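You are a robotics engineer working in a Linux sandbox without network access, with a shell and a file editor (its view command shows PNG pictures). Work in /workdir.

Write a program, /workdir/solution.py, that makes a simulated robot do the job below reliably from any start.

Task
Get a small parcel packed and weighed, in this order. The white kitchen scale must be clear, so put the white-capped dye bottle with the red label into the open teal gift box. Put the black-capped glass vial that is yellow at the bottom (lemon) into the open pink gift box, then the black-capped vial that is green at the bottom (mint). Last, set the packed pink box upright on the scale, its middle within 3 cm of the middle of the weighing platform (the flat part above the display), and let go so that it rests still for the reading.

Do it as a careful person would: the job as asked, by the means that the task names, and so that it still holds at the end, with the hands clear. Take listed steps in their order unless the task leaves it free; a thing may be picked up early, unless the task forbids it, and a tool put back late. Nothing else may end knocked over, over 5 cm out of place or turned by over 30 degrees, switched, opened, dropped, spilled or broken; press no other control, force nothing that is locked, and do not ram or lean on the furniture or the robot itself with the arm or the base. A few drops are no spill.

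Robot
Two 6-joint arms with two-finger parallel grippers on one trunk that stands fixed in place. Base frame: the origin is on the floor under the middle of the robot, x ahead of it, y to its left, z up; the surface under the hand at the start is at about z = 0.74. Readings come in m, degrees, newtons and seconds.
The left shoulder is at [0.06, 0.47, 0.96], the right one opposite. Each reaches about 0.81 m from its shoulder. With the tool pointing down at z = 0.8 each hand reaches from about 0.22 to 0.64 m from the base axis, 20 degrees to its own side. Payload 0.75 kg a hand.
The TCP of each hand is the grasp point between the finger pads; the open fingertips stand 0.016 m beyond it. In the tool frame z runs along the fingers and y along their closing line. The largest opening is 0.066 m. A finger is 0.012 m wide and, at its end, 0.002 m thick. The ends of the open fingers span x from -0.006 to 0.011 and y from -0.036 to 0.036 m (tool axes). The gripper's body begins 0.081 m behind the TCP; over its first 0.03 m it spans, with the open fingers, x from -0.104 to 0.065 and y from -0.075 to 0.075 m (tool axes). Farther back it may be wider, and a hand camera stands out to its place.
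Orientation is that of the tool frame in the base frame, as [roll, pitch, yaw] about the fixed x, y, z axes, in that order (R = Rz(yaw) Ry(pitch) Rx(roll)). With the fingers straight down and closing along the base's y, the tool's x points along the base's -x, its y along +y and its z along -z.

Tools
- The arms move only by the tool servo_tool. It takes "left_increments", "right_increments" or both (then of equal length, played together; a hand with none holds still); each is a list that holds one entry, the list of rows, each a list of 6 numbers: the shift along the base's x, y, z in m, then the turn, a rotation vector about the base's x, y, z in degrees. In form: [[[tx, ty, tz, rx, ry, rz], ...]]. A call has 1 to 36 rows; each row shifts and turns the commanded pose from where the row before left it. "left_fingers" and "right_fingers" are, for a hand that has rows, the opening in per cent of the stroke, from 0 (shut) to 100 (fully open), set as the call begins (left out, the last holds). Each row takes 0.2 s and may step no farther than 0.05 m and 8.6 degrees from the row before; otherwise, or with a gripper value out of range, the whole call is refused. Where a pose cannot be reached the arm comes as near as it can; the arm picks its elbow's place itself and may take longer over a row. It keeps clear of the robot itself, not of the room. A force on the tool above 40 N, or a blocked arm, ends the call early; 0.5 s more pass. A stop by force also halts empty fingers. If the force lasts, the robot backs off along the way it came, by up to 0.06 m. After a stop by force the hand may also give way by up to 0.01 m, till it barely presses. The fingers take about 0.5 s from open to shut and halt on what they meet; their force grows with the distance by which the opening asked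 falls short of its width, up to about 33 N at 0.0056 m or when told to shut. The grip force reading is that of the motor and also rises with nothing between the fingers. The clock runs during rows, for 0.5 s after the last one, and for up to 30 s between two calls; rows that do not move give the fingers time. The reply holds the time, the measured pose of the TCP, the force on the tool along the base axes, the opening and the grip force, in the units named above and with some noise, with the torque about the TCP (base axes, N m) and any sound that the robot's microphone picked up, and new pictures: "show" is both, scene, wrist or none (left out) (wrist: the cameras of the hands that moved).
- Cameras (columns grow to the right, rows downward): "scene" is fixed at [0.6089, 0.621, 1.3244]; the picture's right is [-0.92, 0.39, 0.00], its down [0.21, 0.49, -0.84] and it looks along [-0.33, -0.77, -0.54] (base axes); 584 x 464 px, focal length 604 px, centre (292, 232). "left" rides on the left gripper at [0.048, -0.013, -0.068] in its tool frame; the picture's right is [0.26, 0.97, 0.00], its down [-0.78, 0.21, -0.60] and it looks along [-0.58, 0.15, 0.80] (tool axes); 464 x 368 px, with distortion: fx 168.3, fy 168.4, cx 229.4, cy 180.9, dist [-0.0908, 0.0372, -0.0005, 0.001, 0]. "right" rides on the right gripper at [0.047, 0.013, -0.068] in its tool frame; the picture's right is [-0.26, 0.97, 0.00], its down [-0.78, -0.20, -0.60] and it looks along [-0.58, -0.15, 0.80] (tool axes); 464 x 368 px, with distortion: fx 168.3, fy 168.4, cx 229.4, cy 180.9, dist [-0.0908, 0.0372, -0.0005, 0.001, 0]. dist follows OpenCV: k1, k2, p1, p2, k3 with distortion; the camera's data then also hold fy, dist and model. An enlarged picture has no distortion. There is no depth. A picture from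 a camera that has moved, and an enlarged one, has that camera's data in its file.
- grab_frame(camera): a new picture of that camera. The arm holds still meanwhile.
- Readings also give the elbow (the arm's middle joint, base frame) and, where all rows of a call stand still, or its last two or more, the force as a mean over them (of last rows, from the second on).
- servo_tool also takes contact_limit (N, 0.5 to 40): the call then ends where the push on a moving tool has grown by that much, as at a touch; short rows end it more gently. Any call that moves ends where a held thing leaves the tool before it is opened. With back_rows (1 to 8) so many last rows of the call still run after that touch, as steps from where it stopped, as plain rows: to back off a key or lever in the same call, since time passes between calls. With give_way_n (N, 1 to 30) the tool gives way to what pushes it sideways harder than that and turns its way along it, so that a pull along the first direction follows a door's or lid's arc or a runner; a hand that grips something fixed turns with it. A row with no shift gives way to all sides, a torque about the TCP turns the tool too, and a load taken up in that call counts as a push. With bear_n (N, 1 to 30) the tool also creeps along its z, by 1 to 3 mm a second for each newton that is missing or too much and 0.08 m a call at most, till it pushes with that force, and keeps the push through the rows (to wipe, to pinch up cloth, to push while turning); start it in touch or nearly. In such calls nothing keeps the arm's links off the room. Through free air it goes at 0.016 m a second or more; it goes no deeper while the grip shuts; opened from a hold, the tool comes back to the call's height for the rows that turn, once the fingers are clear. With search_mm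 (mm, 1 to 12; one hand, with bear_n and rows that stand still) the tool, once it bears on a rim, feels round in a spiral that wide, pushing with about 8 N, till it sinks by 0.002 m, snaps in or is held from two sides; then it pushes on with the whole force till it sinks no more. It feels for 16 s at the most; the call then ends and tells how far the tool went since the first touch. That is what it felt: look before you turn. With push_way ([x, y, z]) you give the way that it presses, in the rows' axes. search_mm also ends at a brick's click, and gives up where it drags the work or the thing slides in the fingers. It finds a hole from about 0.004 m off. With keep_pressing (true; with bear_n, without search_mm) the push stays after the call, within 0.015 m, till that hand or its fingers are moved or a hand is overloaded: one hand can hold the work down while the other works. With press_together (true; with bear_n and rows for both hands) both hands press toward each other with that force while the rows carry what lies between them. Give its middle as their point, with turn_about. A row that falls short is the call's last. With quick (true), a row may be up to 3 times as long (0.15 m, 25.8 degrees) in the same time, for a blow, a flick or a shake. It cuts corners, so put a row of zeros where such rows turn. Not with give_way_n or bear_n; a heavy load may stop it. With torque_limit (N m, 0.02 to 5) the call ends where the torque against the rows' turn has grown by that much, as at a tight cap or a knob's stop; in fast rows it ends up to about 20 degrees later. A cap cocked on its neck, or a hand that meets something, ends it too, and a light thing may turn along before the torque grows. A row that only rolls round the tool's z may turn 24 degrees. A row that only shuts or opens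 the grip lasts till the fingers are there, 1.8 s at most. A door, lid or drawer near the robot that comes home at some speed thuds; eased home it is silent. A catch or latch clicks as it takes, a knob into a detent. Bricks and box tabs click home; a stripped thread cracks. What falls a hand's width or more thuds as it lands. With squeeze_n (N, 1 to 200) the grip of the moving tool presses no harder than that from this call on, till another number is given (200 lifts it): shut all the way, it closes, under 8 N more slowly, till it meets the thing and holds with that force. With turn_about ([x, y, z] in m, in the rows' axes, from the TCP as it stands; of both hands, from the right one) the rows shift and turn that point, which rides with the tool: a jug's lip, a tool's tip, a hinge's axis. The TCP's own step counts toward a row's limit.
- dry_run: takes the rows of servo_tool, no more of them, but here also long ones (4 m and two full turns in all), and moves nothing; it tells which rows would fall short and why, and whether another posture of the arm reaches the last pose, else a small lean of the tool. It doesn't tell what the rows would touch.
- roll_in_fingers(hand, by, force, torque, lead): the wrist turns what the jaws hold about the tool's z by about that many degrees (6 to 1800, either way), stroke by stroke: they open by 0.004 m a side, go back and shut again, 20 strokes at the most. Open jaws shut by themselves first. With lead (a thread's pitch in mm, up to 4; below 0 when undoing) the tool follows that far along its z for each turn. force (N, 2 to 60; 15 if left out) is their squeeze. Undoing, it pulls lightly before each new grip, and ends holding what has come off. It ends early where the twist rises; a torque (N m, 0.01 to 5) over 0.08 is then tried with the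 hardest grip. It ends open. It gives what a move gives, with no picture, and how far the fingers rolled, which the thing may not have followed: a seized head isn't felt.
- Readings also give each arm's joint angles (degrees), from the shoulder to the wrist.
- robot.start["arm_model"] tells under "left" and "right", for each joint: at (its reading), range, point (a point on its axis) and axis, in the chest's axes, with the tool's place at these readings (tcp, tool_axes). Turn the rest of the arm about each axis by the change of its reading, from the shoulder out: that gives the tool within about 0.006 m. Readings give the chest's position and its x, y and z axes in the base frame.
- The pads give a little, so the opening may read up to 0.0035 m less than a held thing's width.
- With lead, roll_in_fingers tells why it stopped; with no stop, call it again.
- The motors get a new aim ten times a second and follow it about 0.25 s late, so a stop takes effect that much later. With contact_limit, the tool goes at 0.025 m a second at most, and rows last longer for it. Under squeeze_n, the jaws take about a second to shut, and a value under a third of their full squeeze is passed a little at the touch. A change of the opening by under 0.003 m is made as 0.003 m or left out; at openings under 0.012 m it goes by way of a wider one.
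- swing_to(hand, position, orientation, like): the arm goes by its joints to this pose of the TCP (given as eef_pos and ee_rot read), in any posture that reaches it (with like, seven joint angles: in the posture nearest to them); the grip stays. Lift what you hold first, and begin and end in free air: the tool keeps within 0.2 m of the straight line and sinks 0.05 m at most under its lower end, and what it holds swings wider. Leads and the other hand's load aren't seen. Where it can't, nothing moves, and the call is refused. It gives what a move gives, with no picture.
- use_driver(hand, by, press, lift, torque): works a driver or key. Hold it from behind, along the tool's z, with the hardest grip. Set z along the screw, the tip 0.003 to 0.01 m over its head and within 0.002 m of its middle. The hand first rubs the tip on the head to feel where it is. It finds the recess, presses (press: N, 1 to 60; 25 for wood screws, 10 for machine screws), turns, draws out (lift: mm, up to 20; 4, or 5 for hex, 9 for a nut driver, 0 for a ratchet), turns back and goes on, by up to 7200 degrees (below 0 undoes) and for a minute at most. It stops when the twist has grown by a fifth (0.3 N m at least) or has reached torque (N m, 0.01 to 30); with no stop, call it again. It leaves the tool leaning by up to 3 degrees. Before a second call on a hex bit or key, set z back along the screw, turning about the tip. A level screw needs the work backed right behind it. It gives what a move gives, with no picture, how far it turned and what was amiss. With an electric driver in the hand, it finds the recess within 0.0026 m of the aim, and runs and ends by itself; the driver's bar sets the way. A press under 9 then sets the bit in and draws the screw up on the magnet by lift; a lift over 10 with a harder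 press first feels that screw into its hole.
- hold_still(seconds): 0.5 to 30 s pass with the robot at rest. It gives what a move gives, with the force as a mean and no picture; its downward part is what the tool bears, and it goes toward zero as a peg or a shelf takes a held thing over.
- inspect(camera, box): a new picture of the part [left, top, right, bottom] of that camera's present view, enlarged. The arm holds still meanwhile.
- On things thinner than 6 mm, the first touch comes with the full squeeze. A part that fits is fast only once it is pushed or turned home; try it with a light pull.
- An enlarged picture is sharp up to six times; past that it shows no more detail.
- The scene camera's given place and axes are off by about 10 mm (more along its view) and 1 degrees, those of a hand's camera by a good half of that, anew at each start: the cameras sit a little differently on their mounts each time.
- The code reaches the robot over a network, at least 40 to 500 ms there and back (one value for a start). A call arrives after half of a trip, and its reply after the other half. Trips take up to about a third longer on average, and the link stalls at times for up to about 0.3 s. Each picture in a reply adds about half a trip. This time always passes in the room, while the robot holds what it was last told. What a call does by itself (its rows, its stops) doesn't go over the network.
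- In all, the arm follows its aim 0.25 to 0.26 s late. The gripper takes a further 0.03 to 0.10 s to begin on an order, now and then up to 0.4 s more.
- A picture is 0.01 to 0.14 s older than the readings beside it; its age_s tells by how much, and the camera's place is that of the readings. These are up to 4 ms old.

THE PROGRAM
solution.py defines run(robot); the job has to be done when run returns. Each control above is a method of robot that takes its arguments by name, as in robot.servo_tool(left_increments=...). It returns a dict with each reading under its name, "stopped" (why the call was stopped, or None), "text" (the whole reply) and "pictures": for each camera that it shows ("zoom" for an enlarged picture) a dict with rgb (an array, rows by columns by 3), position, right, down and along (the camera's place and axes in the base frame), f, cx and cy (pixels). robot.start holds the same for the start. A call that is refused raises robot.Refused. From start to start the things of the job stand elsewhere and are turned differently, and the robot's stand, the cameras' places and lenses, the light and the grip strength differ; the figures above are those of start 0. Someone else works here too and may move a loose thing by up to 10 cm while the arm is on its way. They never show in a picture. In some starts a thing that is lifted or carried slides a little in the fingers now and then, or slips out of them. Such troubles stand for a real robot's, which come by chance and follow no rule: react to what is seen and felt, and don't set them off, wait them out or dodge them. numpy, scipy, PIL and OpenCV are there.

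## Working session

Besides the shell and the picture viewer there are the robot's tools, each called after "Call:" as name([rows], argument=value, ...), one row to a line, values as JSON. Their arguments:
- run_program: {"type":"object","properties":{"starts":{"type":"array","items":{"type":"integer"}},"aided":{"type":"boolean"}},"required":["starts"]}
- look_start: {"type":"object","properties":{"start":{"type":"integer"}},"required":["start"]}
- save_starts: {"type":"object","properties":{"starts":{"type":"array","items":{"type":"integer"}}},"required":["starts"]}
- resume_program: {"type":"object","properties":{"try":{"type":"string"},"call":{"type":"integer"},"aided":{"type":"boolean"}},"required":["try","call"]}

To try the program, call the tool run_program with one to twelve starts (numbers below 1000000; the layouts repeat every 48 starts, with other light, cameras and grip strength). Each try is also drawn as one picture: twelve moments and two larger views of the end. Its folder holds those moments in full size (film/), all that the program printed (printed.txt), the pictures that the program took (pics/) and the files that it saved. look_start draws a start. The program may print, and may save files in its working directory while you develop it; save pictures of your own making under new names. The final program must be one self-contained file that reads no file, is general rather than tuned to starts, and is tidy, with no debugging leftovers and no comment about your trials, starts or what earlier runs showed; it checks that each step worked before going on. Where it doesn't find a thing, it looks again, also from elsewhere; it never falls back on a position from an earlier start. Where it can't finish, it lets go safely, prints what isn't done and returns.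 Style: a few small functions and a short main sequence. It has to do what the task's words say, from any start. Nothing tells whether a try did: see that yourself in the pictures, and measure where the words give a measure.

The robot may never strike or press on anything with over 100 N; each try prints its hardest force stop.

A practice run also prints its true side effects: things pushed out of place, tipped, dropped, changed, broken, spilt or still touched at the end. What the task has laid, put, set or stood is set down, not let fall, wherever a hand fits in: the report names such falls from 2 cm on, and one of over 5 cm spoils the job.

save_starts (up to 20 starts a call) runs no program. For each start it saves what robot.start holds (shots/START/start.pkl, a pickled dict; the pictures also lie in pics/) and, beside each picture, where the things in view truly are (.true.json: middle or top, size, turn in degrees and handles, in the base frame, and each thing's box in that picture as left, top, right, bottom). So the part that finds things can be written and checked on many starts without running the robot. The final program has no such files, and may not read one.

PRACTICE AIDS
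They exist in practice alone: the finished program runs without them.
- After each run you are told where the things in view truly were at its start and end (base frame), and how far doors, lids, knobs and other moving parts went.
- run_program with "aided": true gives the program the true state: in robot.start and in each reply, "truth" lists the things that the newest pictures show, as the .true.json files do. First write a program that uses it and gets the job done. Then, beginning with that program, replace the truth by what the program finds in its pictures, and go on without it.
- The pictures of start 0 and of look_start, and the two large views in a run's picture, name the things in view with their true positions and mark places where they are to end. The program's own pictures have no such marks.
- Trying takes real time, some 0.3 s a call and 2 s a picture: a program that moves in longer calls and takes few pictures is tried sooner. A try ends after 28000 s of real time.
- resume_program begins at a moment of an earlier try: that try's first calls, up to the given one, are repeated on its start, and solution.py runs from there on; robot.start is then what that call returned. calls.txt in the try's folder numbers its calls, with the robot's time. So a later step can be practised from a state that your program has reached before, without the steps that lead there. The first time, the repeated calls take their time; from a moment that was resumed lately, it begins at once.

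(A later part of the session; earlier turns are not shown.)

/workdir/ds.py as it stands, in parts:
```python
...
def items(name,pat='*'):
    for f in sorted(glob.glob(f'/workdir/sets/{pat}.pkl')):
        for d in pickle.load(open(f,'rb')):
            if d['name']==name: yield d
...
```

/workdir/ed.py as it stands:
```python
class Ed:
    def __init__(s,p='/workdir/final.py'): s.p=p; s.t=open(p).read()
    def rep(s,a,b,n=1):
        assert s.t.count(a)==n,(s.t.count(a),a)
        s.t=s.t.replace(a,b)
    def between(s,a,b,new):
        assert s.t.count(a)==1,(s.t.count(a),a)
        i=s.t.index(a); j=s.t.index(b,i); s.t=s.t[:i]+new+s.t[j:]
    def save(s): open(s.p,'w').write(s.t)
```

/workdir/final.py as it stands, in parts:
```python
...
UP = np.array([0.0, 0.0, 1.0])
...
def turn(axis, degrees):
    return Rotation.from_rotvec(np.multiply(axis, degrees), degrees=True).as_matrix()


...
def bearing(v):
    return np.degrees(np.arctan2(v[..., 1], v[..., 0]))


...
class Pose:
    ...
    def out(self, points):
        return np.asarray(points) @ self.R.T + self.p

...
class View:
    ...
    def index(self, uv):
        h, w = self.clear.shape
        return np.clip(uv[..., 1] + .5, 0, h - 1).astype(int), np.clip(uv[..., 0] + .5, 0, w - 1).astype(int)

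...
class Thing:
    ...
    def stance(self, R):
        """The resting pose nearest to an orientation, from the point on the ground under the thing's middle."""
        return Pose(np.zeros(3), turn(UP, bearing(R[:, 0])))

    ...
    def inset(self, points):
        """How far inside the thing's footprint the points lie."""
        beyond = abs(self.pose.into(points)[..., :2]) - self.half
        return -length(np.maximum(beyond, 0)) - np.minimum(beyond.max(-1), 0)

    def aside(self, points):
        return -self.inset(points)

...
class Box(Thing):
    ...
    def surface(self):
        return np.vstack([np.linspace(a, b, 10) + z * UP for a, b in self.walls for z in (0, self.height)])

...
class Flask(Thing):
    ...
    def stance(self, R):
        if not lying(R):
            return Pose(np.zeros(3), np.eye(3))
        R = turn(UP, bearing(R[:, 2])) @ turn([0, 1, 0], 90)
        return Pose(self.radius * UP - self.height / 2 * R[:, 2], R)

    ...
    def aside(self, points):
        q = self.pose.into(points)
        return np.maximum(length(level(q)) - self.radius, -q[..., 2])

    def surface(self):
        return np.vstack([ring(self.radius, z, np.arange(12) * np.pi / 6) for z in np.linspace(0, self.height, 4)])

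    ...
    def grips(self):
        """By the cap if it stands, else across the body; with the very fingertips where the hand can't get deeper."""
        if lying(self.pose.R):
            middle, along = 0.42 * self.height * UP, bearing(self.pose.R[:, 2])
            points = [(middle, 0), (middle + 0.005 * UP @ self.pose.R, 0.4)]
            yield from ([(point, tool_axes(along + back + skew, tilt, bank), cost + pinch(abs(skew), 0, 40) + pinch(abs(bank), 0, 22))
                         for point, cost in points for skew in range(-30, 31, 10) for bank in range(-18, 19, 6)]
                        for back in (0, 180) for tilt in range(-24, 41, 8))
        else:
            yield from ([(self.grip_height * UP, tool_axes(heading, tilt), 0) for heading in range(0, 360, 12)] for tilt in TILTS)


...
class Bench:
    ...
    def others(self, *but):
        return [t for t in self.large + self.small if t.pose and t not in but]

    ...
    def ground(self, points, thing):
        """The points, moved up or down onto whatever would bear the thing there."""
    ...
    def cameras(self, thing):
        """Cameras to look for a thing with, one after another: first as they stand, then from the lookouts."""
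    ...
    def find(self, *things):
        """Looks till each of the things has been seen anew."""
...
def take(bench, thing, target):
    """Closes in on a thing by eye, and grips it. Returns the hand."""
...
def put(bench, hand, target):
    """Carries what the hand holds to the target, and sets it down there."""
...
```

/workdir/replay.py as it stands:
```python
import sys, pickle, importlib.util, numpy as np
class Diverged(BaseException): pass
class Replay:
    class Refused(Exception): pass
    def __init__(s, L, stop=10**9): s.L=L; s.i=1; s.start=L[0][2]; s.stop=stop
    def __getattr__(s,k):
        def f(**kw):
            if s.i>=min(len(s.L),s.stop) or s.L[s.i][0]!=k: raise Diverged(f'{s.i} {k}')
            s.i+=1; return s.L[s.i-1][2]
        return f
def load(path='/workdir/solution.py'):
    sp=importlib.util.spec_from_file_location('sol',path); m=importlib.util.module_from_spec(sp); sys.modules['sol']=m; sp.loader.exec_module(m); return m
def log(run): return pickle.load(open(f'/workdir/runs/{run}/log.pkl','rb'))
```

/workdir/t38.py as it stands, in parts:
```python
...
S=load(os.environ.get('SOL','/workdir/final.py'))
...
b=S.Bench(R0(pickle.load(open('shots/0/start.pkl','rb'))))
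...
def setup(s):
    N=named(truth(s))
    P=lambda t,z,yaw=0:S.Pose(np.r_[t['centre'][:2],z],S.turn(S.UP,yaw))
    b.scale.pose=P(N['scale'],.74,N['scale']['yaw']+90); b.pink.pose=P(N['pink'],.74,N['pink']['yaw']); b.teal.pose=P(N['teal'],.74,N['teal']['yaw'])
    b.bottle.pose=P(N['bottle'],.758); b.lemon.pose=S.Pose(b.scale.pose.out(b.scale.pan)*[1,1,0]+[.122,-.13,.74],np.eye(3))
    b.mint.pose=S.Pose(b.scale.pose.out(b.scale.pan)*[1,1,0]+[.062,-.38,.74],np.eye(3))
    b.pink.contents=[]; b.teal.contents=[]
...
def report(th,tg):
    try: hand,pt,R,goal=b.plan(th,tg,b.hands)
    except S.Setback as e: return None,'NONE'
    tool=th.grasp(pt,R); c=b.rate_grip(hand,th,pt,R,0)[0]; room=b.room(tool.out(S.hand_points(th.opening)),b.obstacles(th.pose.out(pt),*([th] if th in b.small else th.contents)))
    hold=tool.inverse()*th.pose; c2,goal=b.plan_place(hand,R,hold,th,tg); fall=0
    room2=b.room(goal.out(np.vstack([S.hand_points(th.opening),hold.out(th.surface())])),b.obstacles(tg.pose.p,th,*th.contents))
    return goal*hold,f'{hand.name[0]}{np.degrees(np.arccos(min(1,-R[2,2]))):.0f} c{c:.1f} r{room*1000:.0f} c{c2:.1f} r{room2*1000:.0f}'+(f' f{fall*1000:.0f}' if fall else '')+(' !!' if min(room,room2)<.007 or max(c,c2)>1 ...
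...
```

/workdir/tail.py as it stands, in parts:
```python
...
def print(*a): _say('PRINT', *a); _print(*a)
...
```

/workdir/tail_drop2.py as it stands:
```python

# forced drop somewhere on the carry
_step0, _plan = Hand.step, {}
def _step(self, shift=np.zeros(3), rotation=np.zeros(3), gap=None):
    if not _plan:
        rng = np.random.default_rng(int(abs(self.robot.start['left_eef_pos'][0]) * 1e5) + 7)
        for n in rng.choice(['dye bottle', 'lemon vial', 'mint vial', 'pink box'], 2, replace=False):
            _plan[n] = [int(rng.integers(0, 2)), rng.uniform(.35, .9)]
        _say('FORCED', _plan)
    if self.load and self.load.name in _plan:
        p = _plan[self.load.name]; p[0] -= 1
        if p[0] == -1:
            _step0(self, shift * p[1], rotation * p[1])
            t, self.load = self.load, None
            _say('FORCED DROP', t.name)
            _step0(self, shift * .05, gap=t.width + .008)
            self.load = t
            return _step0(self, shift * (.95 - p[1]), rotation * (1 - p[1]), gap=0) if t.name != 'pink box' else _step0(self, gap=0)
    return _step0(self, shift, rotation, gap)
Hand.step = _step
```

Call:
run_program(starts=[112,113,114,115,116,117,118,119], aided=true)

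```text
start 112: the program ran to its end; ended at 78 s after 74 calls; force stops 0; side effects: red dye was dropped, not set down; picture: runs/024_start112/film.png
truly, at the start (base frame, m): red dye bottle middle [0.408, 0.15, 0.792], turned -90.0 degrees; gift box middle [0.583, 0.135, 0.788], turned 92.0 degrees; lemon scent vial middle [0.53, 0.02, 0.768], turned -90.0 degrees; gift box middle [0.4, -0.112, 0.788], turned -2.0 degrees; mint scent vial middle [0.47, -0.23, 0.768], turned -90.0 degrees; kitchen scale pan top [0.408, 0.15, 0.758], turned -90.0 degrees; red dye lid middle [0.408, 0.15, 0.833], turned to -0.0 degrees (shut 0.0, open 165.0); bottle cap middle [0.408, 0.15, 0.823], turned -90.0 degrees; kitchen scale tare button middle [0.304, 0.095, 0.759], slid to -0.0 (shut 0.0, open 0.002); kitchen scale middle [0.39, 0.15, 0.749], turned -90.0 degrees; vial cap middle [0.47, -0.23, 0.793], turned -90.0 degrees; vial cap middle [0.53, 0.02, 0.793], turned -90.0 degrees; spare cup middle [0.58, -0.26, 0.763], turned -90.0 degrees; spare cup middle [0.565, -0.36, 0.763], turned -90.0 degrees
truly, at the end (base frame, m): red dye bottle middle [0.486, 0.079, 0.773], turned 9.0 degrees; gift box middle [0.583, 0.135, 0.788], turned 92.0 degrees; lemon scent vial middle [0.53, 0.02, 0.768], turned -90.0 degrees; gift box middle [0.4, -0.112, 0.788], turned -2.0 degrees; mint scent vial middle [0.47, -0.23, 0.768], turned -90.0 degrees; kitchen scale pan top [0.408, 0.15, 0.758], turned -90.0 degrees; vial cap middle [0.47, -0.23, 0.793], turned -90.0 degrees; kitchen scale middle [0.39, 0.15, 0.749], turned -90.0 degrees; kitchen scale tare button middle [0.304, 0.095, 0.759], slid to -0.0 (shut 0.0, open 0.002); measuring jug middle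 [0.565, -0.525, 0.812], turned -90.0 degrees; spare cup middle [0.565, -0.36, 0.763], turned -90.0 degrees
truly, parts that move: red dye lid turns from 0 (shut) to 165 (open) degrees: -0 at the start, -0 to -0 on the way, 0 at the end; kitchen scale tare button slides from 0 (shut) to 2 (open) mm: -0 at the start, -0 to -0 on the way, -0 at the end; mould lid turns from 0 (shut) to 172 (open) degrees: -0 at the start, -0 to -0 on the way, -0 at the end
Trying again: the dye bottle has slipped out
Trying again: there's no way in sight to bring the dye bottle to the teal box
Trying again: there's no way in sight to bring the dye bottle to the teal box
Trying again: there's no way in sight to bring the dye bottle to the teal box
Trying again: there's no way in sight to bring the dye bottle to the teal box
Trying again: there's no way in sight to bring the dye bottle to the teal box
Trying again: there's no way in sight to bring the dye bottle to the teal box
Trying again: there's no way in sight to bring the dye bottle to the teal box
Trying again: there's no way in sight to bring the dye bottle to the teal box
Trying again: there's no way in sight to bring the dye bottle to the teal box
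Stopped, as the dye bottle doesn't get to the teal box. Not done: dye bottle to teal box; lemon vial to pink box; mint vial to pink box; pink box to scale

start 113: the program ran to its end; ended at 282 s after 213 calls; force stops 0; side effects: lemon scent was dropped, not set down; picture: runs/024_start113/film.png
truly, at the start (base frame, m): red dye bottle middle [0.358, 0.2, 0.792], turned -90.0 degrees; gift box middle [0.575, 0.273, 0.788], turned -100.0 degrees; lemon scent vial middle [0.48, 0.07, 0.768], turned -90.0 degrees; gift box middle [0.352, 0.01, 0.788], turned -22.0 degrees; mint scent vial middle [0.42, -0.18, 0.768], turned -90.0 degrees; kitchen scale pan top [0.358, 0.2, 0.758], turned -90.0 degrees; red dye lid middle [0.358, 0.2, 0.833], turned to -0.0 degrees (shut 0.0, open 165.0); bottle cap middle [0.358, 0.2, 0.823], turned -90.0 degrees; vial cap middle [0.42, -0.18, 0.793], turned -90.0 degrees; vial cap middle [0.48, 0.07, 0.793], turned -90.0 degrees; kitchen scale tare button middle [0.254, 0.145, 0.759], slid to -0.0 (shut 0.0, open 0.002); kitchen scale middle [0.34, 0.2, 0.749], turned -90.0 degrees; spare cup middle [0.53, -0.21, 0.763], turned -90.0 degrees; stir stick middle [0.59, -0.09, 0.741], turned 70.0 degrees
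truly, at the end (base frame, m): red dye bottle middle [0.562, 0.277, 0.778], turned -83.0 degrees; gift box middle [0.575, 0.273, 0.788], turned -100.0 degrees; lemon scent vial middle [0.332, 0.206, 0.772], turned 86.0 degrees; gift box middle [0.359, 0.203, 0.806], turned 4.0 degrees; mint scent vial middle [0.326, 0.167, 0.772], turned -142.0 degrees; kitchen scale pan top [0.354, 0.201, 0.758], turned -88.0 degrees; vial cap middle [0.307, 0.208, 0.771], turned 86.0 degrees; vial cap middle [0.311, 0.187, 0.771], turned -142.0 degrees; kitchen scale middle [0.336, 0.201, 0.749], turned -88.0 degrees; kitchen scale tare button middle [0.252, 0.143, 0.759], slid to -0.0 (shut 0.0, open 0.002); measuring jug middle [0.515, -0.475, 0.812], turned -90.0 degrees; spare cup middle [0.515, -0.31, 0.763], turned -90.0 degrees; red dye lid middle [0.562, 0.277, 0.819], turned to -0.0 degrees (shut 0.0, open 165.0); bottle cap middle [0.562, 0.277, 0.809], turned -83.0 degrees
truly, parts that move: red dye lid turns from 0 (shut) to 165 (open) degrees: -0 at the start, -0 to -0 on the way, -0 at the end; kitchen scale tare button slides from 0 (shut) to 2 (open) mm: -0 at the start, -0 to -0 on the way, -0 at the end; mould lid turns from 0 (shut) to 172 (open) degrees: -0 at the start, -0 to -0 on the way, -0 at the end
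Trying again: the dye bottle has slipped out
Trying again: the lemon vial has slipped out
Trying again: there's no way in sight to bring the lemon vial to the pink box
Trying again: there's no way in sight to bring the lemon vial to the pink box
Trying again: there's no way in sight to bring the lemon vial to the pink box
The lemon vial fell into its place at the pink box, and couldn't be set down anew.
Trying again: the pink box has slipped out
The parcel is packed and stands on the scale.

start 114: the program ran to its end; ended at 362 s after 248 calls; force stops 0; side effects: none; picture: runs/024_start114/film.png
truly, at the start (base frame, m): red dye bottle middle [0.358, 0.15, 0.792], turned -90.0 degrees; gift box middle [0.562, 0.203, 0.788], turned 122.0 degrees; lemon scent vial middle [0.48, 0.02, 0.768], turned -90.0 degrees; gift box middle [0.391, -0.135, 0.788], turned -95.0 degrees; mint scent vial middle [0.42, -0.23, 0.768], turned -90.0 degrees; kitchen scale pan top [0.358, 0.15, 0.758], turned -90.0 degrees; red dye lid middle [0.358, 0.15, 0.833], turned to -0.0 degrees (shut 0.0, open 165.0); bottle cap middle [0.358, 0.15, 0.823], turned -90.0 degrees; kitchen scale middle [0.34, 0.15, 0.749], turned -90.0 degrees; kitchen scale tare button middle [0.254, 0.095, 0.759], slid to -0.0 (shut 0.0, open 0.002); vial cap middle [0.48, 0.02, 0.793], turned -90.0 degrees; vial cap middle [0.42, -0.23, 0.793], turned -90.0 degrees; spare cup middle [0.53, -0.26, 0.763], turned -90.0 degrees
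truly, at the end (base frame, m): red dye bottle middle [0.567, 0.191, 0.759], turned -153.0 degrees; gift box middle [0.561, 0.203, 0.788], turned 122.0 degrees; lemon scent vial middle [0.35, 0.183, 0.79], turned -28.0 degrees; gift box middle [0.359, 0.156, 0.806], turned 4.0 degrees; mint scent vial middle [0.367, 0.132, 0.772], turned -152.0 degrees; kitchen scale pan top [0.358, 0.15, 0.758], turned -90.0 degrees; vial cap middle [0.35, 0.183, 0.815], turned -28.0 degrees; measuring jug middle [0.515, -0.525, 0.812], turned -90.0 degrees; kitchen scale middle [0.34, 0.15, 0.749], turned -90.0 degrees; spare cup middle [0.515, -0.36, 0.763], turned -90.0 degrees; kitchen scale tare button middle [0.254, 0.095, 0.759], slid to -0.0 (shut 0.0, open 0.002); vial cap middle [0.378, 0.11, 0.771], turned -152.0 degrees; spare cup middle [0.53, -0.26, 0.763], turned -90.0 degrees
truly, parts that move: red dye lid turns from 0 (shut) to 165 (open) degrees: -0 at the start, -0 to -0 on the way, -0 at the end; kitchen scale tare button slides from 0 (shut) to 2 (open) mm: -0 at the start, -0 to -0 on the way, -0 at the end; mould lid turns from 0 (shut) to 172 (open) degrees: -0 at the start, -0 to -0 on the way, -0 at the end; lamp head turns from 0 (shut) to 45 (open) degrees: 0.2 at the start, 0.2 to 0.2 on the way, 0.2 at the end
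Trying again: the dye bottle has slipped out
Trying again: the mint vial has slipped out
The parcel is packed and stands on the scale.

start 115: the program ran to its end; ended at 224 s after 199 calls; force stops 0; side effects: none; picture: runs/024_start115/film.png
truly, at the start (base frame, m): red dye bottle middle [0.408, 0.1, 0.792], turned -90.0 degrees; gift box middle [0.618, 0.167, 0.788], turned 177.0 degrees; lemon scent vial middle [0.53, -0.03, 0.768], turned -90.0 degrees; gift box middle [0.381, -0.088, 0.788], turned 164.0 degrees; mint scent vial middle [0.47, -0.28, 0.768], turned -90.0 degrees; kitchen scale pan top [0.408, 0.1, 0.758], turned -90.0 degrees; red dye lid middle [0.408, 0.1, 0.833], turned to -0.0 degrees (shut 0.0, open 165.0); bottle cap middle [0.408, 0.1, 0.823], turned -90.0 degrees; vial cap middle [0.47, -0.28, 0.793], turned -90.0 degrees; kitchen scale tare button middle [0.304, 0.045, 0.759], slid to -0.0 (shut 0.0, open 0.002); vial cap middle [0.53, -0.03, 0.793], turned -90.0 degrees; kitchen scale middle [0.39, 0.1, 0.749], turned -90.0 degrees; spare cup middle [0.58, -0.31, 0.763], turned -90.0 degrees; stir stick middle [0.64, -0.19, 0.741], turned 70.0 degrees
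truly, at the end (base frame, m): red dye bottle middle [0.614, 0.163, 0.778], turned -31.0 degrees; gift box middle [0.618, 0.167, 0.788], turned 177.0 degrees; lemon scent vial middle [0.414, 0.135, 0.79], turned -80.0 degrees; gift box middle [0.412, 0.104, 0.806], turned 174.0 degrees; mint scent vial middle [0.411, 0.087, 0.79], turned -2.0 degrees; kitchen scale pan top [0.408, 0.1, 0.758], turned -90.0 degrees; vial cap middle [0.414, 0.135, 0.815], turned -80.0 degrees; vial cap middle [0.411, 0.087, 0.815], turned -2.0 degrees; kitchen scale middle [0.39, 0.1, 0.749], turned -90.0 degrees; kitchen scale tare button middle [0.304, 0.045, 0.759], slid to -0.0 (shut 0.0, open 0.002); spare cup middle [0.565, -0.41, 0.763], turned -90.0 degrees
truly, parts that move: red dye lid turns from 0 (shut) to 165 (open) degrees: -0 at the start, -0 to -0 on the way, -0 at the end; kitchen scale tare button slides from 0 (shut) to 2 (open) mm: -0 at the start, -0 to -0 on the way, -0 at the end; mould lid turns from 0 (shut) to 172 (open) degrees: -0 at the start, -0 to -0 on the way, -0 at the end
Trying again: the lemon vial has slipped out
Trying again: the mint vial has slipped out
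Trying again: the mint vial has slipped out
The parcel is packed and stands on the scale.

start 116: the program ran to its end; ended at 260 s after 197 calls; force stops 0; side effects: none; picture: runs/024_start116/film.png
truly, at the start (base frame, m): red dye bottle middle [0.358, 0.15, 0.792], turned -90.0 degrees; gift box middle [0.536, 0.219, 0.788], turned 94.0 degrees; lemon scent vial middle [0.48, 0.02, 0.768], turned -90.0 degrees; gift box middle [0.394, -0.086, 0.788], turned 162.0 degrees; mint scent vial middle [0.42, -0.23, 0.768], turned -90.0 degrees; kitchen scale pan top [0.358, 0.15, 0.758], turned -90.0 degrees; vial cap middle [0.42, -0.23, 0.793], turned -90.0 degrees; red dye lid middle [0.358, 0.15, 0.833], turned to -0.0 degrees (shut 0.0, open 165.0); bottle cap middle [0.358, 0.15, 0.823], turned -90.0 degrees; vial cap middle [0.48, 0.02, 0.793], turned -90.0 degrees; kitchen scale tare button middle [0.254, 0.095, 0.759], slid to -0.0 (shut 0.0, open 0.002); kitchen scale middle [0.34, 0.15, 0.749], turned -90.0 degrees; spare cup middle [0.53, -0.26, 0.763], turned -90.0 degrees; stir stick middle [0.59, -0.14, 0.741], turned 70.0 degrees; spare cup middle [0.515, -0.36, 0.763], turned -90.0 degrees
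truly, at the end (base frame, m): red dye bottle middle [0.536, 0.221, 0.759], turned -88.0 degrees; gift box middle [0.536, 0.219, 0.788], turned 94.0 degrees; lemon scent vial middle [0.373, 0.152, 0.79], turned -141.0 degrees; gift box middle [0.366, 0.151, 0.806], turned 93.0 degrees; mint scent vial middle [0.343, 0.158, 0.79], turned -138.0 degrees; kitchen scale pan top [0.358, 0.15, 0.758], turned -90.0 degrees; vial cap middle [0.343, 0.158, 0.815], turned -138.0 degrees; vial cap middle [0.373, 0.152, 0.815], turned -141.0 degrees; kitchen scale middle [0.34, 0.15, 0.749], turned -90.0 degrees; measuring jug middle [0.515, -0.525, 0.812], turned -90.0 degrees; spare cup middle [0.515, -0.36, 0.763], turned -90.0 degrees; red dye lid middle [0.495, 0.219, 0.758], turned to -0.0 degrees (shut 0.0, open 165.0); bottle cap middle [0.505, 0.22, 0.758], turned -88.0 degrees; spare cup middle [0.53, -0.26, 0.763], turned -90.0 degrees
truly, parts that move: red dye lid turns from 0 (shut) to 165 (open) degrees: -0 at the start, -0 to -0 on the way, -0 at the end; kitchen scale tare button slides from 0 (shut) to 2 (open) mm: -0 at the start, -0 to -0 on the way, -0 at the end; mould lid turns from 0 (shut) to 172 (open) degrees: -0 at the start, -0 to -0 on the way, -0 at the end
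Trying again: the dye bottle has slipped out
Trying again: the lemon vial has slipped out
The parcel is packed and stands on the scale.

start 117: the program ran to its end; ended at 440 s after 234 calls; force stops 0; side effects: none; picture: runs/024_start117/film.png
truly, at the start (base frame, m): red dye bottle middle [0.358, 0.1, 0.792], turned -90.0 degrees; gift box middle [0.549, 0.199, 0.788], turned 108.0 degrees; lemon scent vial middle [0.48, -0.03, 0.768], turned -90.0 degrees; gift box middle [0.274, -0.121, 0.788], turned -101.0 degrees; mint scent vial middle [0.42, -0.28, 0.768], turned -90.0 degrees; kitchen scale pan top [0.358, 0.1, 0.758], turned -90.0 degrees; red dye lid middle [0.358, 0.1, 0.833], turned to -0.0 degrees (shut 0.0, open 165.0); bottle cap middle [0.358, 0.1, 0.823], turned -90.0 degrees; kitchen scale middle [0.34, 0.1, 0.749], turned -90.0 degrees; kitchen scale tare button middle [0.254, 0.045, 0.759], slid to -0.0 (shut 0.0, open 0.002); vial cap middle [0.42, -0.28, 0.793], turned -90.0 degrees; vial cap middle [0.48, -0.03, 0.793], turned -90.0 degrees; spare cup middle [0.53, -0.31, 0.763], turned -90.0 degrees; stir stick middle [0.59, -0.19, 0.741], turned 70.0 degrees
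truly, at the end (base frame, m): red dye bottle middle [0.56, 0.193, 0.759], turned -151.0 degrees; gift box middle [0.549, 0.199, 0.788], turned 107.0 degrees; lemon scent vial middle [0.388, 0.106, 0.772], turned -88.0 degrees; gift box middle [0.361, 0.101, 0.806], turned -170.0 degrees; mint scent vial middle [0.335, 0.099, 0.79], turned -94.0 degrees; kitchen scale pan top [0.358, 0.1, 0.758], turned -90.0 degrees; vial cap middle [0.335, 0.099, 0.815], turned -94.0 degrees; spare cup middle [0.515, -0.41, 0.763], turned -90.0 degrees; measuring jug middle [0.515, -0.575, 0.812], turned -90.0 degrees; spare cup middle [0.53, -0.31, 0.763], turned -90.0 degrees; kitchen scale middle [0.34, 0.1, 0.749], turned -90.0 degrees; vial cap middle [0.413, 0.107, 0.771], turned -88.0 degrees; kitchen scale tare button middle [0.254, 0.045, 0.759], slid to -0.0 (shut 0.0, open 0.002)
truly, parts that move: red dye lid turns from 0 (shut) to 165 (open) degrees: -0 at the start, -0 to 0.2 on the way, -0 at the end; kitchen scale tare button slides from 0 (shut) to 2 (open) mm: -0 at the start, -0 to -0 on the way, -0 at the end; mould lid turns from 0 (shut) to 172 (open) degrees: -0 at the start, -0 to -0 on the way, -0 at the end
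Trying again: the dye bottle has slipped out
Trying again: the lemon vial has slipped out
Trying again: the lemon vial has slipped out
The parcel is packed and stands on the scale.

start 118: the program ran to its end; ended at 266 s after 239 calls; force stops 0; side effects: mint scent was dropped, not set down; picture: runs/024_start118/film.png
truly, at the start (base frame, m): red dye bottle middle [0.358, 0.2, 0.792], turned -90.0 degrees; gift box middle [0.6, 0.296, 0.788], turned -1.0 degrees; lemon scent vial middle [0.48, 0.07, 0.768], turned -90.0 degrees; gift box middle [0.303, -0.028, 0.788], turned -7.0 degrees; mint scent vial middle [0.42, -0.18, 0.768], turned -90.0 degrees; kitchen scale pan top [0.358, 0.2, 0.758], turned -90.0 degrees; red dye lid middle [0.358, 0.2, 0.833], turned to -0.0 degrees (shut 0.0, open 165.0); bottle cap middle [0.358, 0.2, 0.823], turned -90.0 degrees; kitchen scale tare button middle [0.254, 0.145, 0.759], slid to -0.0 (shut 0.0, open 0.002); vial cap middle [0.42, -0.18, 0.793], turned -90.0 degrees; kitchen scale middle [0.34, 0.2, 0.749], turned -90.0 degrees; vial cap middle [0.48, 0.07, 0.793], turned -90.0 degrees; spare cup middle [0.53, -0.21, 0.763], turned -90.0 degrees
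truly, at the end (base frame, m): red dye bottle middle [0.584, 0.296, 0.759], turned 97.0 degrees; gift box middle [0.599, 0.296, 0.788], turned -2.0 degrees; lemon scent vial middle [0.36, 0.167, 0.79], turned -129.0 degrees; gift box middle [0.355, 0.199, 0.806], turned 4.0 degrees; mint scent vial middle [0.365, 0.214, 0.772], turned 30.0 degrees; kitchen scale pan top [0.355, 0.201, 0.758], turned -90.0 degrees; vial cap middle [0.354, 0.237, 0.771], turned 30.0 degrees; vial cap middle [0.36, 0.167, 0.815], turned -129.0 degrees; kitchen scale middle [0.337, 0.2, 0.749], turned -90.0 degrees; kitchen scale tare button middle [0.252, 0.145, 0.759], slid to -0.0 (shut 0.0, open 0.002); measuring jug middle [0.515, -0.475, 0.812], turned -90.0 degrees; spare cup middle [0.515, -0.31, 0.763], turned -90.0 degrees
truly, parts that move: red dye lid turns from 0 (shut) to 165 (open) degrees: -0 at the start, -0 to 0.1 on the way, -0 at the end; kitchen scale tare button slides from 0 (shut) to 2 (open) mm: -0 at the start, -0 to -0 on the way, -0 at the end; mould lid turns from 0 (shut) to 172 (open) degrees: -0 at the start, -0 to -0 on the way, -0 at the end
Trying again: the dye bottle has slipped out
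Trying again: the mint vial has slipped out
Trying again: something is in the way of the right hand
Trying again: there's no way in sight to bring the mint vial to the pink box
Trying again: there's no way in sight to bring the mint vial to the pink box
The mint vial fell into its place at the pink box, and couldn't be set down anew.
The parcel is packed and stands on the scale.

start 119: the program ran to its end; ended at 277 s after 189 calls; force stops 0; side effects: none; picture: runs/024_start119/film.png
truly, at the start (base frame, m): red dye bottle middle [0.358, 0.15, 0.792], turned -90.0 degrees; gift box middle [0.603, 0.142, 0.788], turned -88.0 degrees; lemon scent vial middle [0.48, 0.02, 0.768], turned -90.0 degrees; gift box middle [0.303, -0.121, 0.788], turned -109.0 degrees; mint scent vial middle [0.42, -0.23, 0.768], turned -90.0 degrees; kitchen scale pan top [0.358, 0.15, 0.758], turned -90.0 degrees; red dye lid middle [0.358, 0.15, 0.833], turned to -0.0 degrees (shut 0.0, open 165.0); vial cap middle [0.42, -0.23, 0.793], turned -90.0 degrees; bottle cap middle [0.358, 0.15, 0.823], turned -90.0 degrees; vial cap middle [0.48, 0.02, 0.793], turned -90.0 degrees; kitchen scale tare button middle [0.254, 0.095, 0.759], slid to -0.0 (shut 0.0, open 0.002); kitchen scale middle [0.34, 0.15, 0.749], turned -90.0 degrees; spare cup middle [0.53, -0.26, 0.763], turned -90.0 degrees; stir stick middle [0.59, -0.14, 0.741], turned 70.0 degrees; spare cup middle [0.515, -0.36, 0.763], turned -90.0 degrees
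truly, at the end (base frame, m): red dye bottle middle [0.622, 0.139, 0.759], turned -96.0 degrees; gift box middle [0.601, 0.141, 0.788], turned -90.0 degrees; lemon scent vial middle [0.386, 0.13, 0.772], turned 179.0 degrees; gift box middle [0.359, 0.159, 0.806], turned -86.0 degrees; mint scent vial middle [0.349, 0.168, 0.772], turned 22.0 degrees; kitchen scale pan top [0.358, 0.15, 0.758], turned -90.0 degrees; vial cap middle [0.341, 0.191, 0.771], turned 22.0 degrees; kitchen scale middle [0.34, 0.15, 0.749], turned -90.0 degrees; measuring jug middle [0.515, -0.525, 0.812], turned -90.0 degrees; kitchen scale tare button middle [0.254, 0.095, 0.759], slid to -0.0 (shut 0.0, open 0.002); spare cup middle [0.515, -0.36, 0.763], turned -90.0 degrees; vial cap middle [0.386, 0.106, 0.771], turned 179.0 degrees; spare cup middle [0.53, -0.26, 0.763], turned -90.0 degrees
truly, parts that move: red dye lid turns from 0 (shut) to 165 (open) degrees: -0 at the start, -0 to -0 on the way, -0 at the end; kitchen scale tare button slides from 0 (shut) to 2 (open) mm: -0 at the start, -0 to -0 on the way, -0 at the end; mould lid turns from 0 (shut) to 172 (open) degrees: -0 at the start, -0 to -0 on the way, -0 at the end
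Trying again: the dye bottle has slipped out
Trying again: the pink box has slipped out
The parcel is packed and stands on the scale.
```

```bash
cd /workdir && python3 - <<'E'
import cv2,numpy as np
from replay import log
ims=[]
for run,key in (('024_start112','dye'),('024_start113','lemon'),('024_start118','mint')):
    T=open(f'runs/{run}/dev.txt').read().split('\n'); i=[k for k,l in enumerate(T) if 'no way' in l][0]
    print(run,*[l[:130] for l in T[i-6:i+1] if ' fit ' not in l],sep='\n  ')
    n=int(T[i][1:T[i].index(']')]); L=log(run)
    print([ (t['name'],t['centre'],t.get('turn'),t.get('tilt')) for t in L[n-1][2]['truth'] if key in t['name'] or 'gift' in t['name']])
    for k in range(n-1,0,-1):
        if L[k][0]=='grab_frame': ims.append(cv2.resize(list(L[k][2]['pictures'].values())[0]['rgb'],(464,368))); break
cv2.imwrite('o.png',np.hstack(ims)[...,::-1])
E
```

```text
024_start112
  [48]  search dye bottle 0.12 [0.78, 0.5, 0.36, 0.27] 0.6s
  [50] SPOT scene dye bottle m0.95 s0.90 [0.483 0.103 0.775] LYING [  0. -15.   3.]
  [50] PRINT Trying again: there's no way in sight to bring the dye bottle to the teal box
[('red dye bottle', [0.486, 0.079, 0.773], None, 91), ('gift box', [0.583, 0.135, 0.788], None, 0), ('gift box', [0.4, -0.112, 0.788], None, 0), ('red dye lid', [0.489, 0.038, 0.772], None, None)]
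024_start113
  [105]  search lemon vial 0.12 [0.47, 0.43, 0.41, 0.35] 0.7s
  [107] SPOT left lemon vial m0.79 s0.79 [0.368 0.033 0.755] LYING [4. 4. 1.]
  [107] PRINT Trying again: there's no way in sight to bring the lemon vial to the pink box
[('gift box', [0.575, 0.273, 0.788], None, 0), ('lemon scent vial', [0.339, 0.046, 0.754], None, 91), ('gift box', [0.352, 0.01, 0.788], None, 0)]
024_start118
  [198]   mv r [  0.   0. 198.] 0d  -> [319.1 -24.3 928.1] F [ 0.  1. -9.] gap 0.0435 t215 
  [199]   mv r [ 0.   0.  25.3] 4d  -> [320.4 -20.6 958.4] F [11. 18.  3.] gap 0.0435 t216 
  [200] SPOT right pink box m1.00 s0.70 [ 0.304 -0.033  0.737] [ 4. -2. -2.]
  [201] SPOT right mint vial m0.82 s1.00 [ 0.328 -0.043  0.751] LYING [ 4.  1. -4.]
  [201] PRINT Trying again: there's no way in sight to bring the mint vial to the pink box
[('gift box', [0.599, 0.296, 0.788], None, 0), ('gift box', [0.3, -0.031, 0.788], None, 0), ('mint scent vial', [0.313, -0.017, 0.754], None, 91)]
```

View /workdir/o.png

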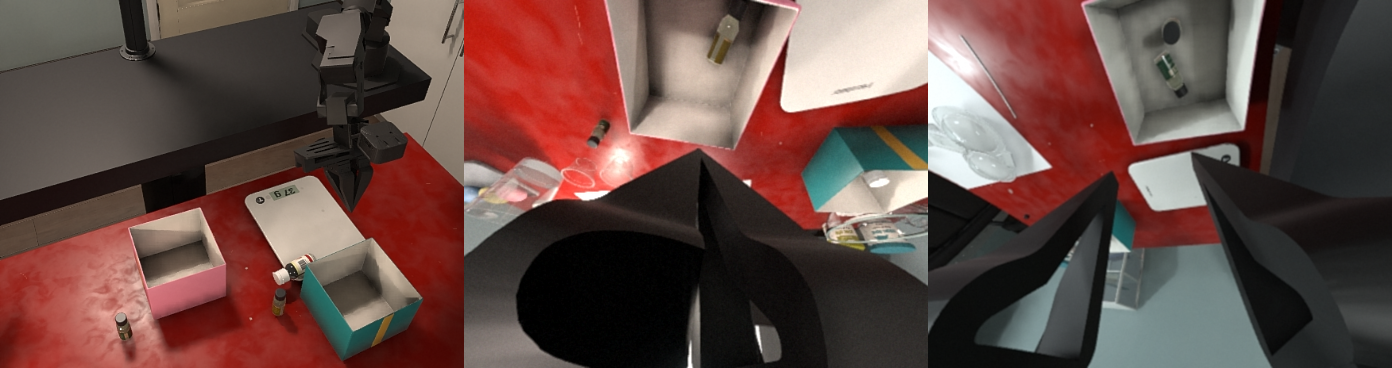

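```bash
cd /workdir && cat t38.py
```

```text
# offline: plan feasibility after one thing has been moved, or has fallen over
from replay import *; from stats import truth,named; import time,sys,os
S=load(os.environ.get('SOL','/workdir/final.py'))
class R0:
    def __init__(s,st): s.start=st
b=S.Bench(R0(pickle.load(open('shots/0/start.pkl','rb'))))
for h in b.hands: h.reading=dict(h.reading); h.reading[h.name+'_eef_pos']=h.rest.p
def setup(s):
    N=named(truth(s))
    P=lambda t,z,yaw=0:S.Pose(np.r_[t['centre'][:2],z],S.turn(S.UP,yaw))
    b.scale.pose=P(N['scale'],.74,N['scale']['yaw']+90); b.pink.pose=P(N['pink'],.74,N['pink']['yaw']); b.teal.pose=P(N['teal'],.74,N['teal']['yaw'])
    b.bottle.pose=P(N['bottle'],.758); b.lemon.pose=S.Pose(b.scale.pose.out(b.scale.pan)*[1,1,0]+[.122,-.13,.74],np.eye(3))
    b.mint.pose=S.Pose(b.scale.pose.out(b.scale.pan)*[1,1,0]+[.062,-.38,.74],np.eye(3))
    b.pink.contents=[]; b.teal.contents=[]
def move(th,rng,gap):
    for _ in range(300):
        p=th.pose.p+S.turn(S.UP,rng.uniform(0,360))[:,0]*rng.uniform(.05,.1); new=S.Pose(b.ground(p[None],th)[0] if th in b.small else p,S.turn(S.UP,rng.uniform(-20,20))@th.pose.R)
        pts=new.out(th.surface() if th in b.small else S.grid([-th.half[0],-th.half[1],.01],[th.half[0],th.half[1],.01],.008))
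        if pts[:,0].min()>.19 and all(o.aside(pts).min()>gap or (o is b.scale and th is b.bottle and o.inset(pts).min()>.005) for o in b.others(th,*([b.bottle] if th is b.scale else []))):
            if th is b.scale: b.bottle.pose=new*th.pose.inverse()*b.bottle.pose
            th.pose=new; return min(o.aside(pts).min() for o in b.others(th,b.bottle) if o is not b.scale)
def fell(th,rng):
    for _ in range(300):
        a=rng.uniform(0,360); st=th.stance(S.turn(S.UP,a+rng.normal()*25)@S.turn([0,1,0],90)); old=th.pose
        g=b.ground((old.p+S.turn(S.UP,a)@[rng.uniform(.025,.06),0,0])[None],th)[0]; th.pose=S.Pose(g+st.p,st.R)
        if b.room(th.pose.out(th.surface())+[0,0,.001],b.obstacles(g,th))>0: return min(o.aside(th.pose.out(th.surface())).min() for o in (b.pink,b.teal))
        th.pose=old
def report(th,tg):
    try: hand,pt,R,goal=b.plan(th,tg,b.hands)
    except S.Setback as e: return None,'NONE'
    tool=th.grasp(pt,R); c=b.rate_grip(hand,th,pt,R,0)[0]; room=b.room(tool.out(S.hand_points(th.opening)),b.obstacles(th.pose.out(pt),*([th] if th in b.small else th.contents)))
    hold=tool.inverse()*th.pose; c2,goal=b.plan_place(hand,R,hold,th,tg); fall=0
    room2=b.room(goal.out(np.vstack([S.hand_points(th.opening),hold.out(th.surface())])),b.obstacles(tg.pose.p,th,*th.contents))
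    return goal*hold,f'{hand.name[0]}{np.degrees(np.arccos(min(1,-R[2,2]))):.0f} c{c:.1f} r{room*1000:.0f} c{c2:.1f} r{room2*1000:.0f}'+(f' f{fall*1000:.0f}' if fall else '')+(' !!' if min(room,room2)<.007 or max(c,c2)>1.5 else '')
STEPS=[(b.bottle,b.teal),(b.lemon,b.pink),(b.mint,b.pink),(b.pink,b.scale)]
def case(s,name,mode):
    rng=np.random.default_rng([s,len(name),ord(name[0])]); setup(s); th=getattr(b,name)
    d=move(th,rng,.015) if mode=='move' else fell(th,rng); out=[]
    for t,tg in STEPS:
        if th in(t,tg) or (th in b.large and t in b.small and t.pose.p[2]<.75 and th.aside(t.pose.p)<.07):
            pose,txt=report(t,tg); out.append(f'{t.name[:4]} {txt}')
        else: pose=None
        t.pose=pose or S.Pose(tg.pose.out([.02*(1-2*len(tg.contents)),0,.004]),np.eye(3)); tg.contents.append(t)
    b.scale.contents=[]
    return f'{s} {name} {th.pose.p.round(2) if False else ""} gap{(d or 0)*1000:.0f}: '+' | '.join(out)
if __name__=='__main__':
  for s in range(int(sys.argv[2]),48,int(sys.argv[3])):
    for name in (('bottle','lemon','mint','pink','teal','scale') if sys.argv[1]=='move' else ('bottle','lemon','mint')):
        print(case(s,name,sys.argv[1]),flush=True)
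```

```bash
cd /workdir && cat > t54.py <<'E'
# offline: share of lying poses (on the carry's way, or in the box) for which there's a plan
from t38 import *
import collections
res=collections.defaultdict(list); t0=time.process_time()
for s in range(int(sys.argv[1]),48,4):
  for name,tg in (('bottle',b.teal),('lemon',b.pink),('mint',b.pink)):
    for mode in ('way','box'):
        rng=np.random.default_rng([s,len(name),ord(name[0]),len(mode)+ord(mode[0])]); setup(s); th=getattr(b,name)
        if name!='bottle': b.bottle.pose=S.Pose(b.teal.pose.out([0,0,.004]),np.eye(3))
        if name=='mint': b.lemon.pose=S.Pose(b.pink.pose.out([.02,.01,.004]),np.eye(3))
        old=th.pose
        for _ in range(3000):
            st=th.stance(S.turn(S.UP,rng.uniform(0,360))@S.turn([0,1,0],90))
            p=tg.pose.out(np.r_[rng.uniform(-.05,.05,2),0]) if mode=='box' else old.p+(tg.pose.p-old.p)*rng.uniform(0,.7)+np.r_[rng.normal(size=2)*.04,0]
            g=b.ground(p[None],th)[0]; th.pose=S.Pose(g+st.p,st.R); pts=th.pose.out(th.surface())
            if (tg.inset(g)>0)==(mode=='box') and all((abs(o.aside(pts)) if o in (b.pink,b.teal) else o.aside(pts)).min()>.002 and len(set(o.aside(pts)>0))==1 for o in b.others(th,b.scale)) and (g[2]>.75 or mode=='box' or b.scale.aside(pts).min()>0): break
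        pose,txt=report(th,tg); res[mode,name].append(pose is not None); print(s,name,mode,txt,flush=True)
print({k:f'{sum(v)}/{len(v)}' for k,v in res.items()},time.process_time()-t0)
E
cp final.py try1.py && python3 - <<'E'
from ed import Ed
e=Ed('/workdir/try1.py')
e.rep('''            middle, along = 0.42 * self.height * UP, bearing(self.pose.R[:, 2])
            points = [(middle, 0), (middle + 0.005 * UP @ self.pose.R, 0.4)]
''','''            along = bearing(self.pose.R[:, 2])
            points = [(share * self.height * UP + shallow * 0.005 * UP @ self.pose.R, cost + 0.4 * shallow)
                      for share, cost in ((0.42, 0), (0.17, 0.3), (0.87, 0.5)) for shallow in (0, 1)]
''')
e.save()
E
(SOL=/workdir/final.py python3 t54.py 0 > o1.txt 2>&1 & SOL=/workdir/try1.py python3 t54.py 0 > o2.txt 2>&1; wait); tail -1 o1.txt; tail -1 o2.txt; paste o1.txt o2.txt | grep NONE | cut -c1-120 | head -40
```

```text
Still running in the background as job /tmp/bash_jobs.1000/360e390dca88 (pid 8977).
```

```bash
cat /tmp/bash_jobs.1000/360e390dca88/stdout; cd /workdir; grep -c . o1.txt; paste o1.txt o2.txt | grep ' way ' | cut -c1-110 | head -36
```

```text
{('way', 'bottle'): '12/12', ('box', 'bottle'): '6/12', ('way', 'lemon'): '11/12', ('box', 'lemon'): '5/12', ('way', 'mint'): '11/12', ('box', 'mint'): '2/12'} 749.065784155
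{('way', 'bottle'): '12/12', ('box', 'bottle'): '6/12', ('way', 'lemon'): '12/12', ('box', 'lemon'): '7/12', ('way', 'mint'): '11/12', ('box', 'mint'): '3/12'} 899.209393254
0 bottle box NONE	0 bottle box NONE
0 lemon box NONE	0 lemon box NONE
4 lemon box NONE	4 lemon box r0 c1.7 r0 c0.3 r16 !!
4 mint box NONE	4 mint box NONE
8 mint box NONE	8 mint box NONE
12 bottle box NONE	12 bottle box NONE
12 mint box NONE	12 mint box NONE
16 bottle box NONE	16 bottle box NONE
16 mint box NONE	16 mint box NONE
20 lemon box NONE	20 lemon box NONE
20 mint way NONE	20 mint way NONE
20 mint box NONE	20 mint box NONE
24 lemon box NONE	24 lemon box NONE
24 mint box NONE	24 mint box NONE
28 bottle box NONE	28 bottle box NONE
28 mint box NONE	28 mint box NONE
32 lemon box NONE	32 lemon box NONE
32 mint box NONE	32 mint box r16 c1.5 r2 c0.9 r8 !!
36 bottle box NONE	36 bottle box NONE
36 lemon way NONE	36 lemon way l36 c1.4 r3 c0.5 r12 !!
36 lemon box NONE	36 lemon box r0 c1.3 r2 c0.2 r17 !!
40 lemon box NONE	40 lemon box NONE
40 mint box NONE	40 mint box NONE
44 bottle box NONE	44 bottle box NONE
44 mint box NONE	44 mint box NONE
73
0 bottle way l25 c0.0 r36 c0.5 r10	0 bottle way l25 c0.0 r36 c0.5 r10
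0 lemon way l32 c1.2 r4 c1.5 r8 !!	0 lemon way r27 c1.2 r7 c0.2 r18
0 mint way r17 c0.2 r53 c0.6 r8	0 mint way r17 c0.2 r53 c0.6 r8
4 bottle way l16 c0.0 r45 c0.3 r12	4 bottle way l16 c0.0 r45 c0.3 r12
4 lemon way l27 c0.2 r19 c1.0 r7 !!	4 lemon way l27 c0.2 r19 c1.0 r7 !!
4 mint way r25 c0.1 r35 c0.4 r10	4 mint way r25 c0.1 r35 c0.4 r10
8 bottle way l24 c0.0 r38 c0.2 r13	8 bottle way l24 c0.0 r38 c0.2 r13
8 lemon way r34 c0.3 r17 c0.1 r16	8 lemon way r34 c0.3 r17 c0.1 r16
8 mint way r17 c0.0 r29 c0.6 r8	8 mint way r17 c0.0 r29 c0.6 r8
12 bottle way l10 c0.2 r31 c1.1 r8	12 bottle way l10 c0.2 r31 c1.1 r8
12 lemon way l24 c0.1 r16 c0.5 r12	12 lemon way l24 c0.1 r16 c0.5 r12
12 mint way r8 c0.0 r82 c0.7 r7	12 mint way r8 c0.0 r82 c0.7 r7
16 bottle way l16 c0.0 r40 c0.7 r8	16 bottle way l16 c0.0 r40 c0.7 r8
16 lemon way r27 c1.5 r11 c0.2 r18 !!	16 lemon way r27 c1.5 r11 c0.2 r18 !!
16 mint way r25 c0.1 r19 c0.5 r10	16 mint way r25 c0.1 r19 c0.5 r10
20 bottle way l10 c0.0 r21 c0.4 r12	20 bottle way l10 c0.0 r21 c0.4 r12
20 lemon way l17 c0.1 r20 c2.0 r7 !!	20 lemon way l17 c0.1 r20 c2.0 r7 !!
20 mint way NONE	20 mint way NONE
24 bottle way l17 c0.1 r17 c0.3 r13	24 bottle way l17 c0.1 r17 c0.3 r13
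24 lemon way r20 c0.3 r14 c0.2 r18	24 lemon way r20 c0.3 r14 c0.2 r18
24 mint way r30 c0.6 r7 c0.5 r10	24 mint way r30 c0.6 r7 c0.5 r10
28 bottle way l16 c0.0 r54 c0.5 r11	28 bottle way l16 c0.0 r54 c0.5 r11
28 lemon way l27 c0.3 r14 c1.2 r6 !!	28 lemon way l27 c0.3 r14 c1.2 r6 !!
28 mint way r25 c0.1 r93 c0.7 r10	28 mint way r25 c0.1 r93 c0.7 r10
32 bottle way l14 c0.2 r15 c0.3 r14	32 bottle way l14 c0.2 r15 c0.3 r14
32 lemon way r27 c0.1 r20 c0.1 r18	32 lemon way r27 c0.1 r20 c0.1 r18
32 mint way r17 c0.0 r29 c0.5 r9	32 mint way r17 c0.0 r29 c0.5 r9
36 bottle way l25 c0.0 r47 c1.9 r6 !!	36 bottle way l25 c0.0 r47 c1.9 r6 !!
36 lemon way NONE	36 lemon way l36 c1.4 r3 c0.5 r12 !!
36 mint way r25 c0.1 r26 c0.5 r10	36 mint way r25 c0.1 r26 c0.5 r10
40 bottle way l25 c0.1 r71 c0.3 r14	40 bottle way l25 c0.1 r71 c0.3 r14
40 lemon way l27 c0.3 r13 c1.0 r6 !!	40 lemon way l27 c0.3 r13 c1.0 r6 !!
40 mint way r25 c0.1 r16 c0.6 r8	40 mint way r25 c0.1 r16 c0.6 r8
44 bottle way l14 c0.2 r23 c0.8 r10	44 bottle way l14 c0.2 r23 c0.8 r10
44 lemon way r20 c2.2 r2 c0.2 r17 !!	44 lemon way r12 c1.4 r6 c0.2 r14 !!
44 mint way r17 c0.1 r51 c0.6 r8	44 mint way r17 c0.1 r51 c0.6 r8
```

```bash
cd /workdir && cp try1.py final.py && python3 - <<'E'
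from ed import Ed
e=Ed()
e.rep('''        """By the cap if it stands, else across the body; with the very fingertips where the hand can't get deeper."""''',
'''        """By the cap if it stands, else across it: where the hand is short of room, by an end or with the very fingertips."""''')
e.rep('''    def cameras(self, thing):
        """Cameras to look for a thing with, one after another: first as they stand, then from the lookouts."""
        yield self.active
        yield self.scene
''','''    def cameras(self, thing, closely):
        """Cameras to look for a thing with, one after another: first as they stand, then from the lookouts."""
        if not closely:
            yield from (self.active, self.scene)
''')
e.rep('''    def find(self, *things):''','''    def find(self, *things, closely=False):''')
e.rep('''self.cameras(things[-1]):''','''self.cameras(things[-1], closely):''')
e.rep('''    retakes = 0
''','''    retakes = setbacks = 0
''')
e.rep('''bench.find(target, thing)''','''bench.find(target, thing, closely=setbacks > 1)''')
e.rep('''            put(bench, take(bench, thing, target), target)
        except Setback as setback:
''','''            put(bench, take(bench, thing, target), target)
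            setbacks = 0
        except Setback as setback:
            setbacks += 1
''')
e.rep('''    except (Impasse, Setback, robot.Refused) as trouble:
''','''    except Exception as trouble:  # whatever stops the job, the hand still has to let go safely
''')
e.save()
E
cat final.py tail.py tail_drop2.py > solution.py && python3 -m py_compile solution.py && echo ok; awk 'length>135' final.py | wc -l
```

```text
ok
2
```

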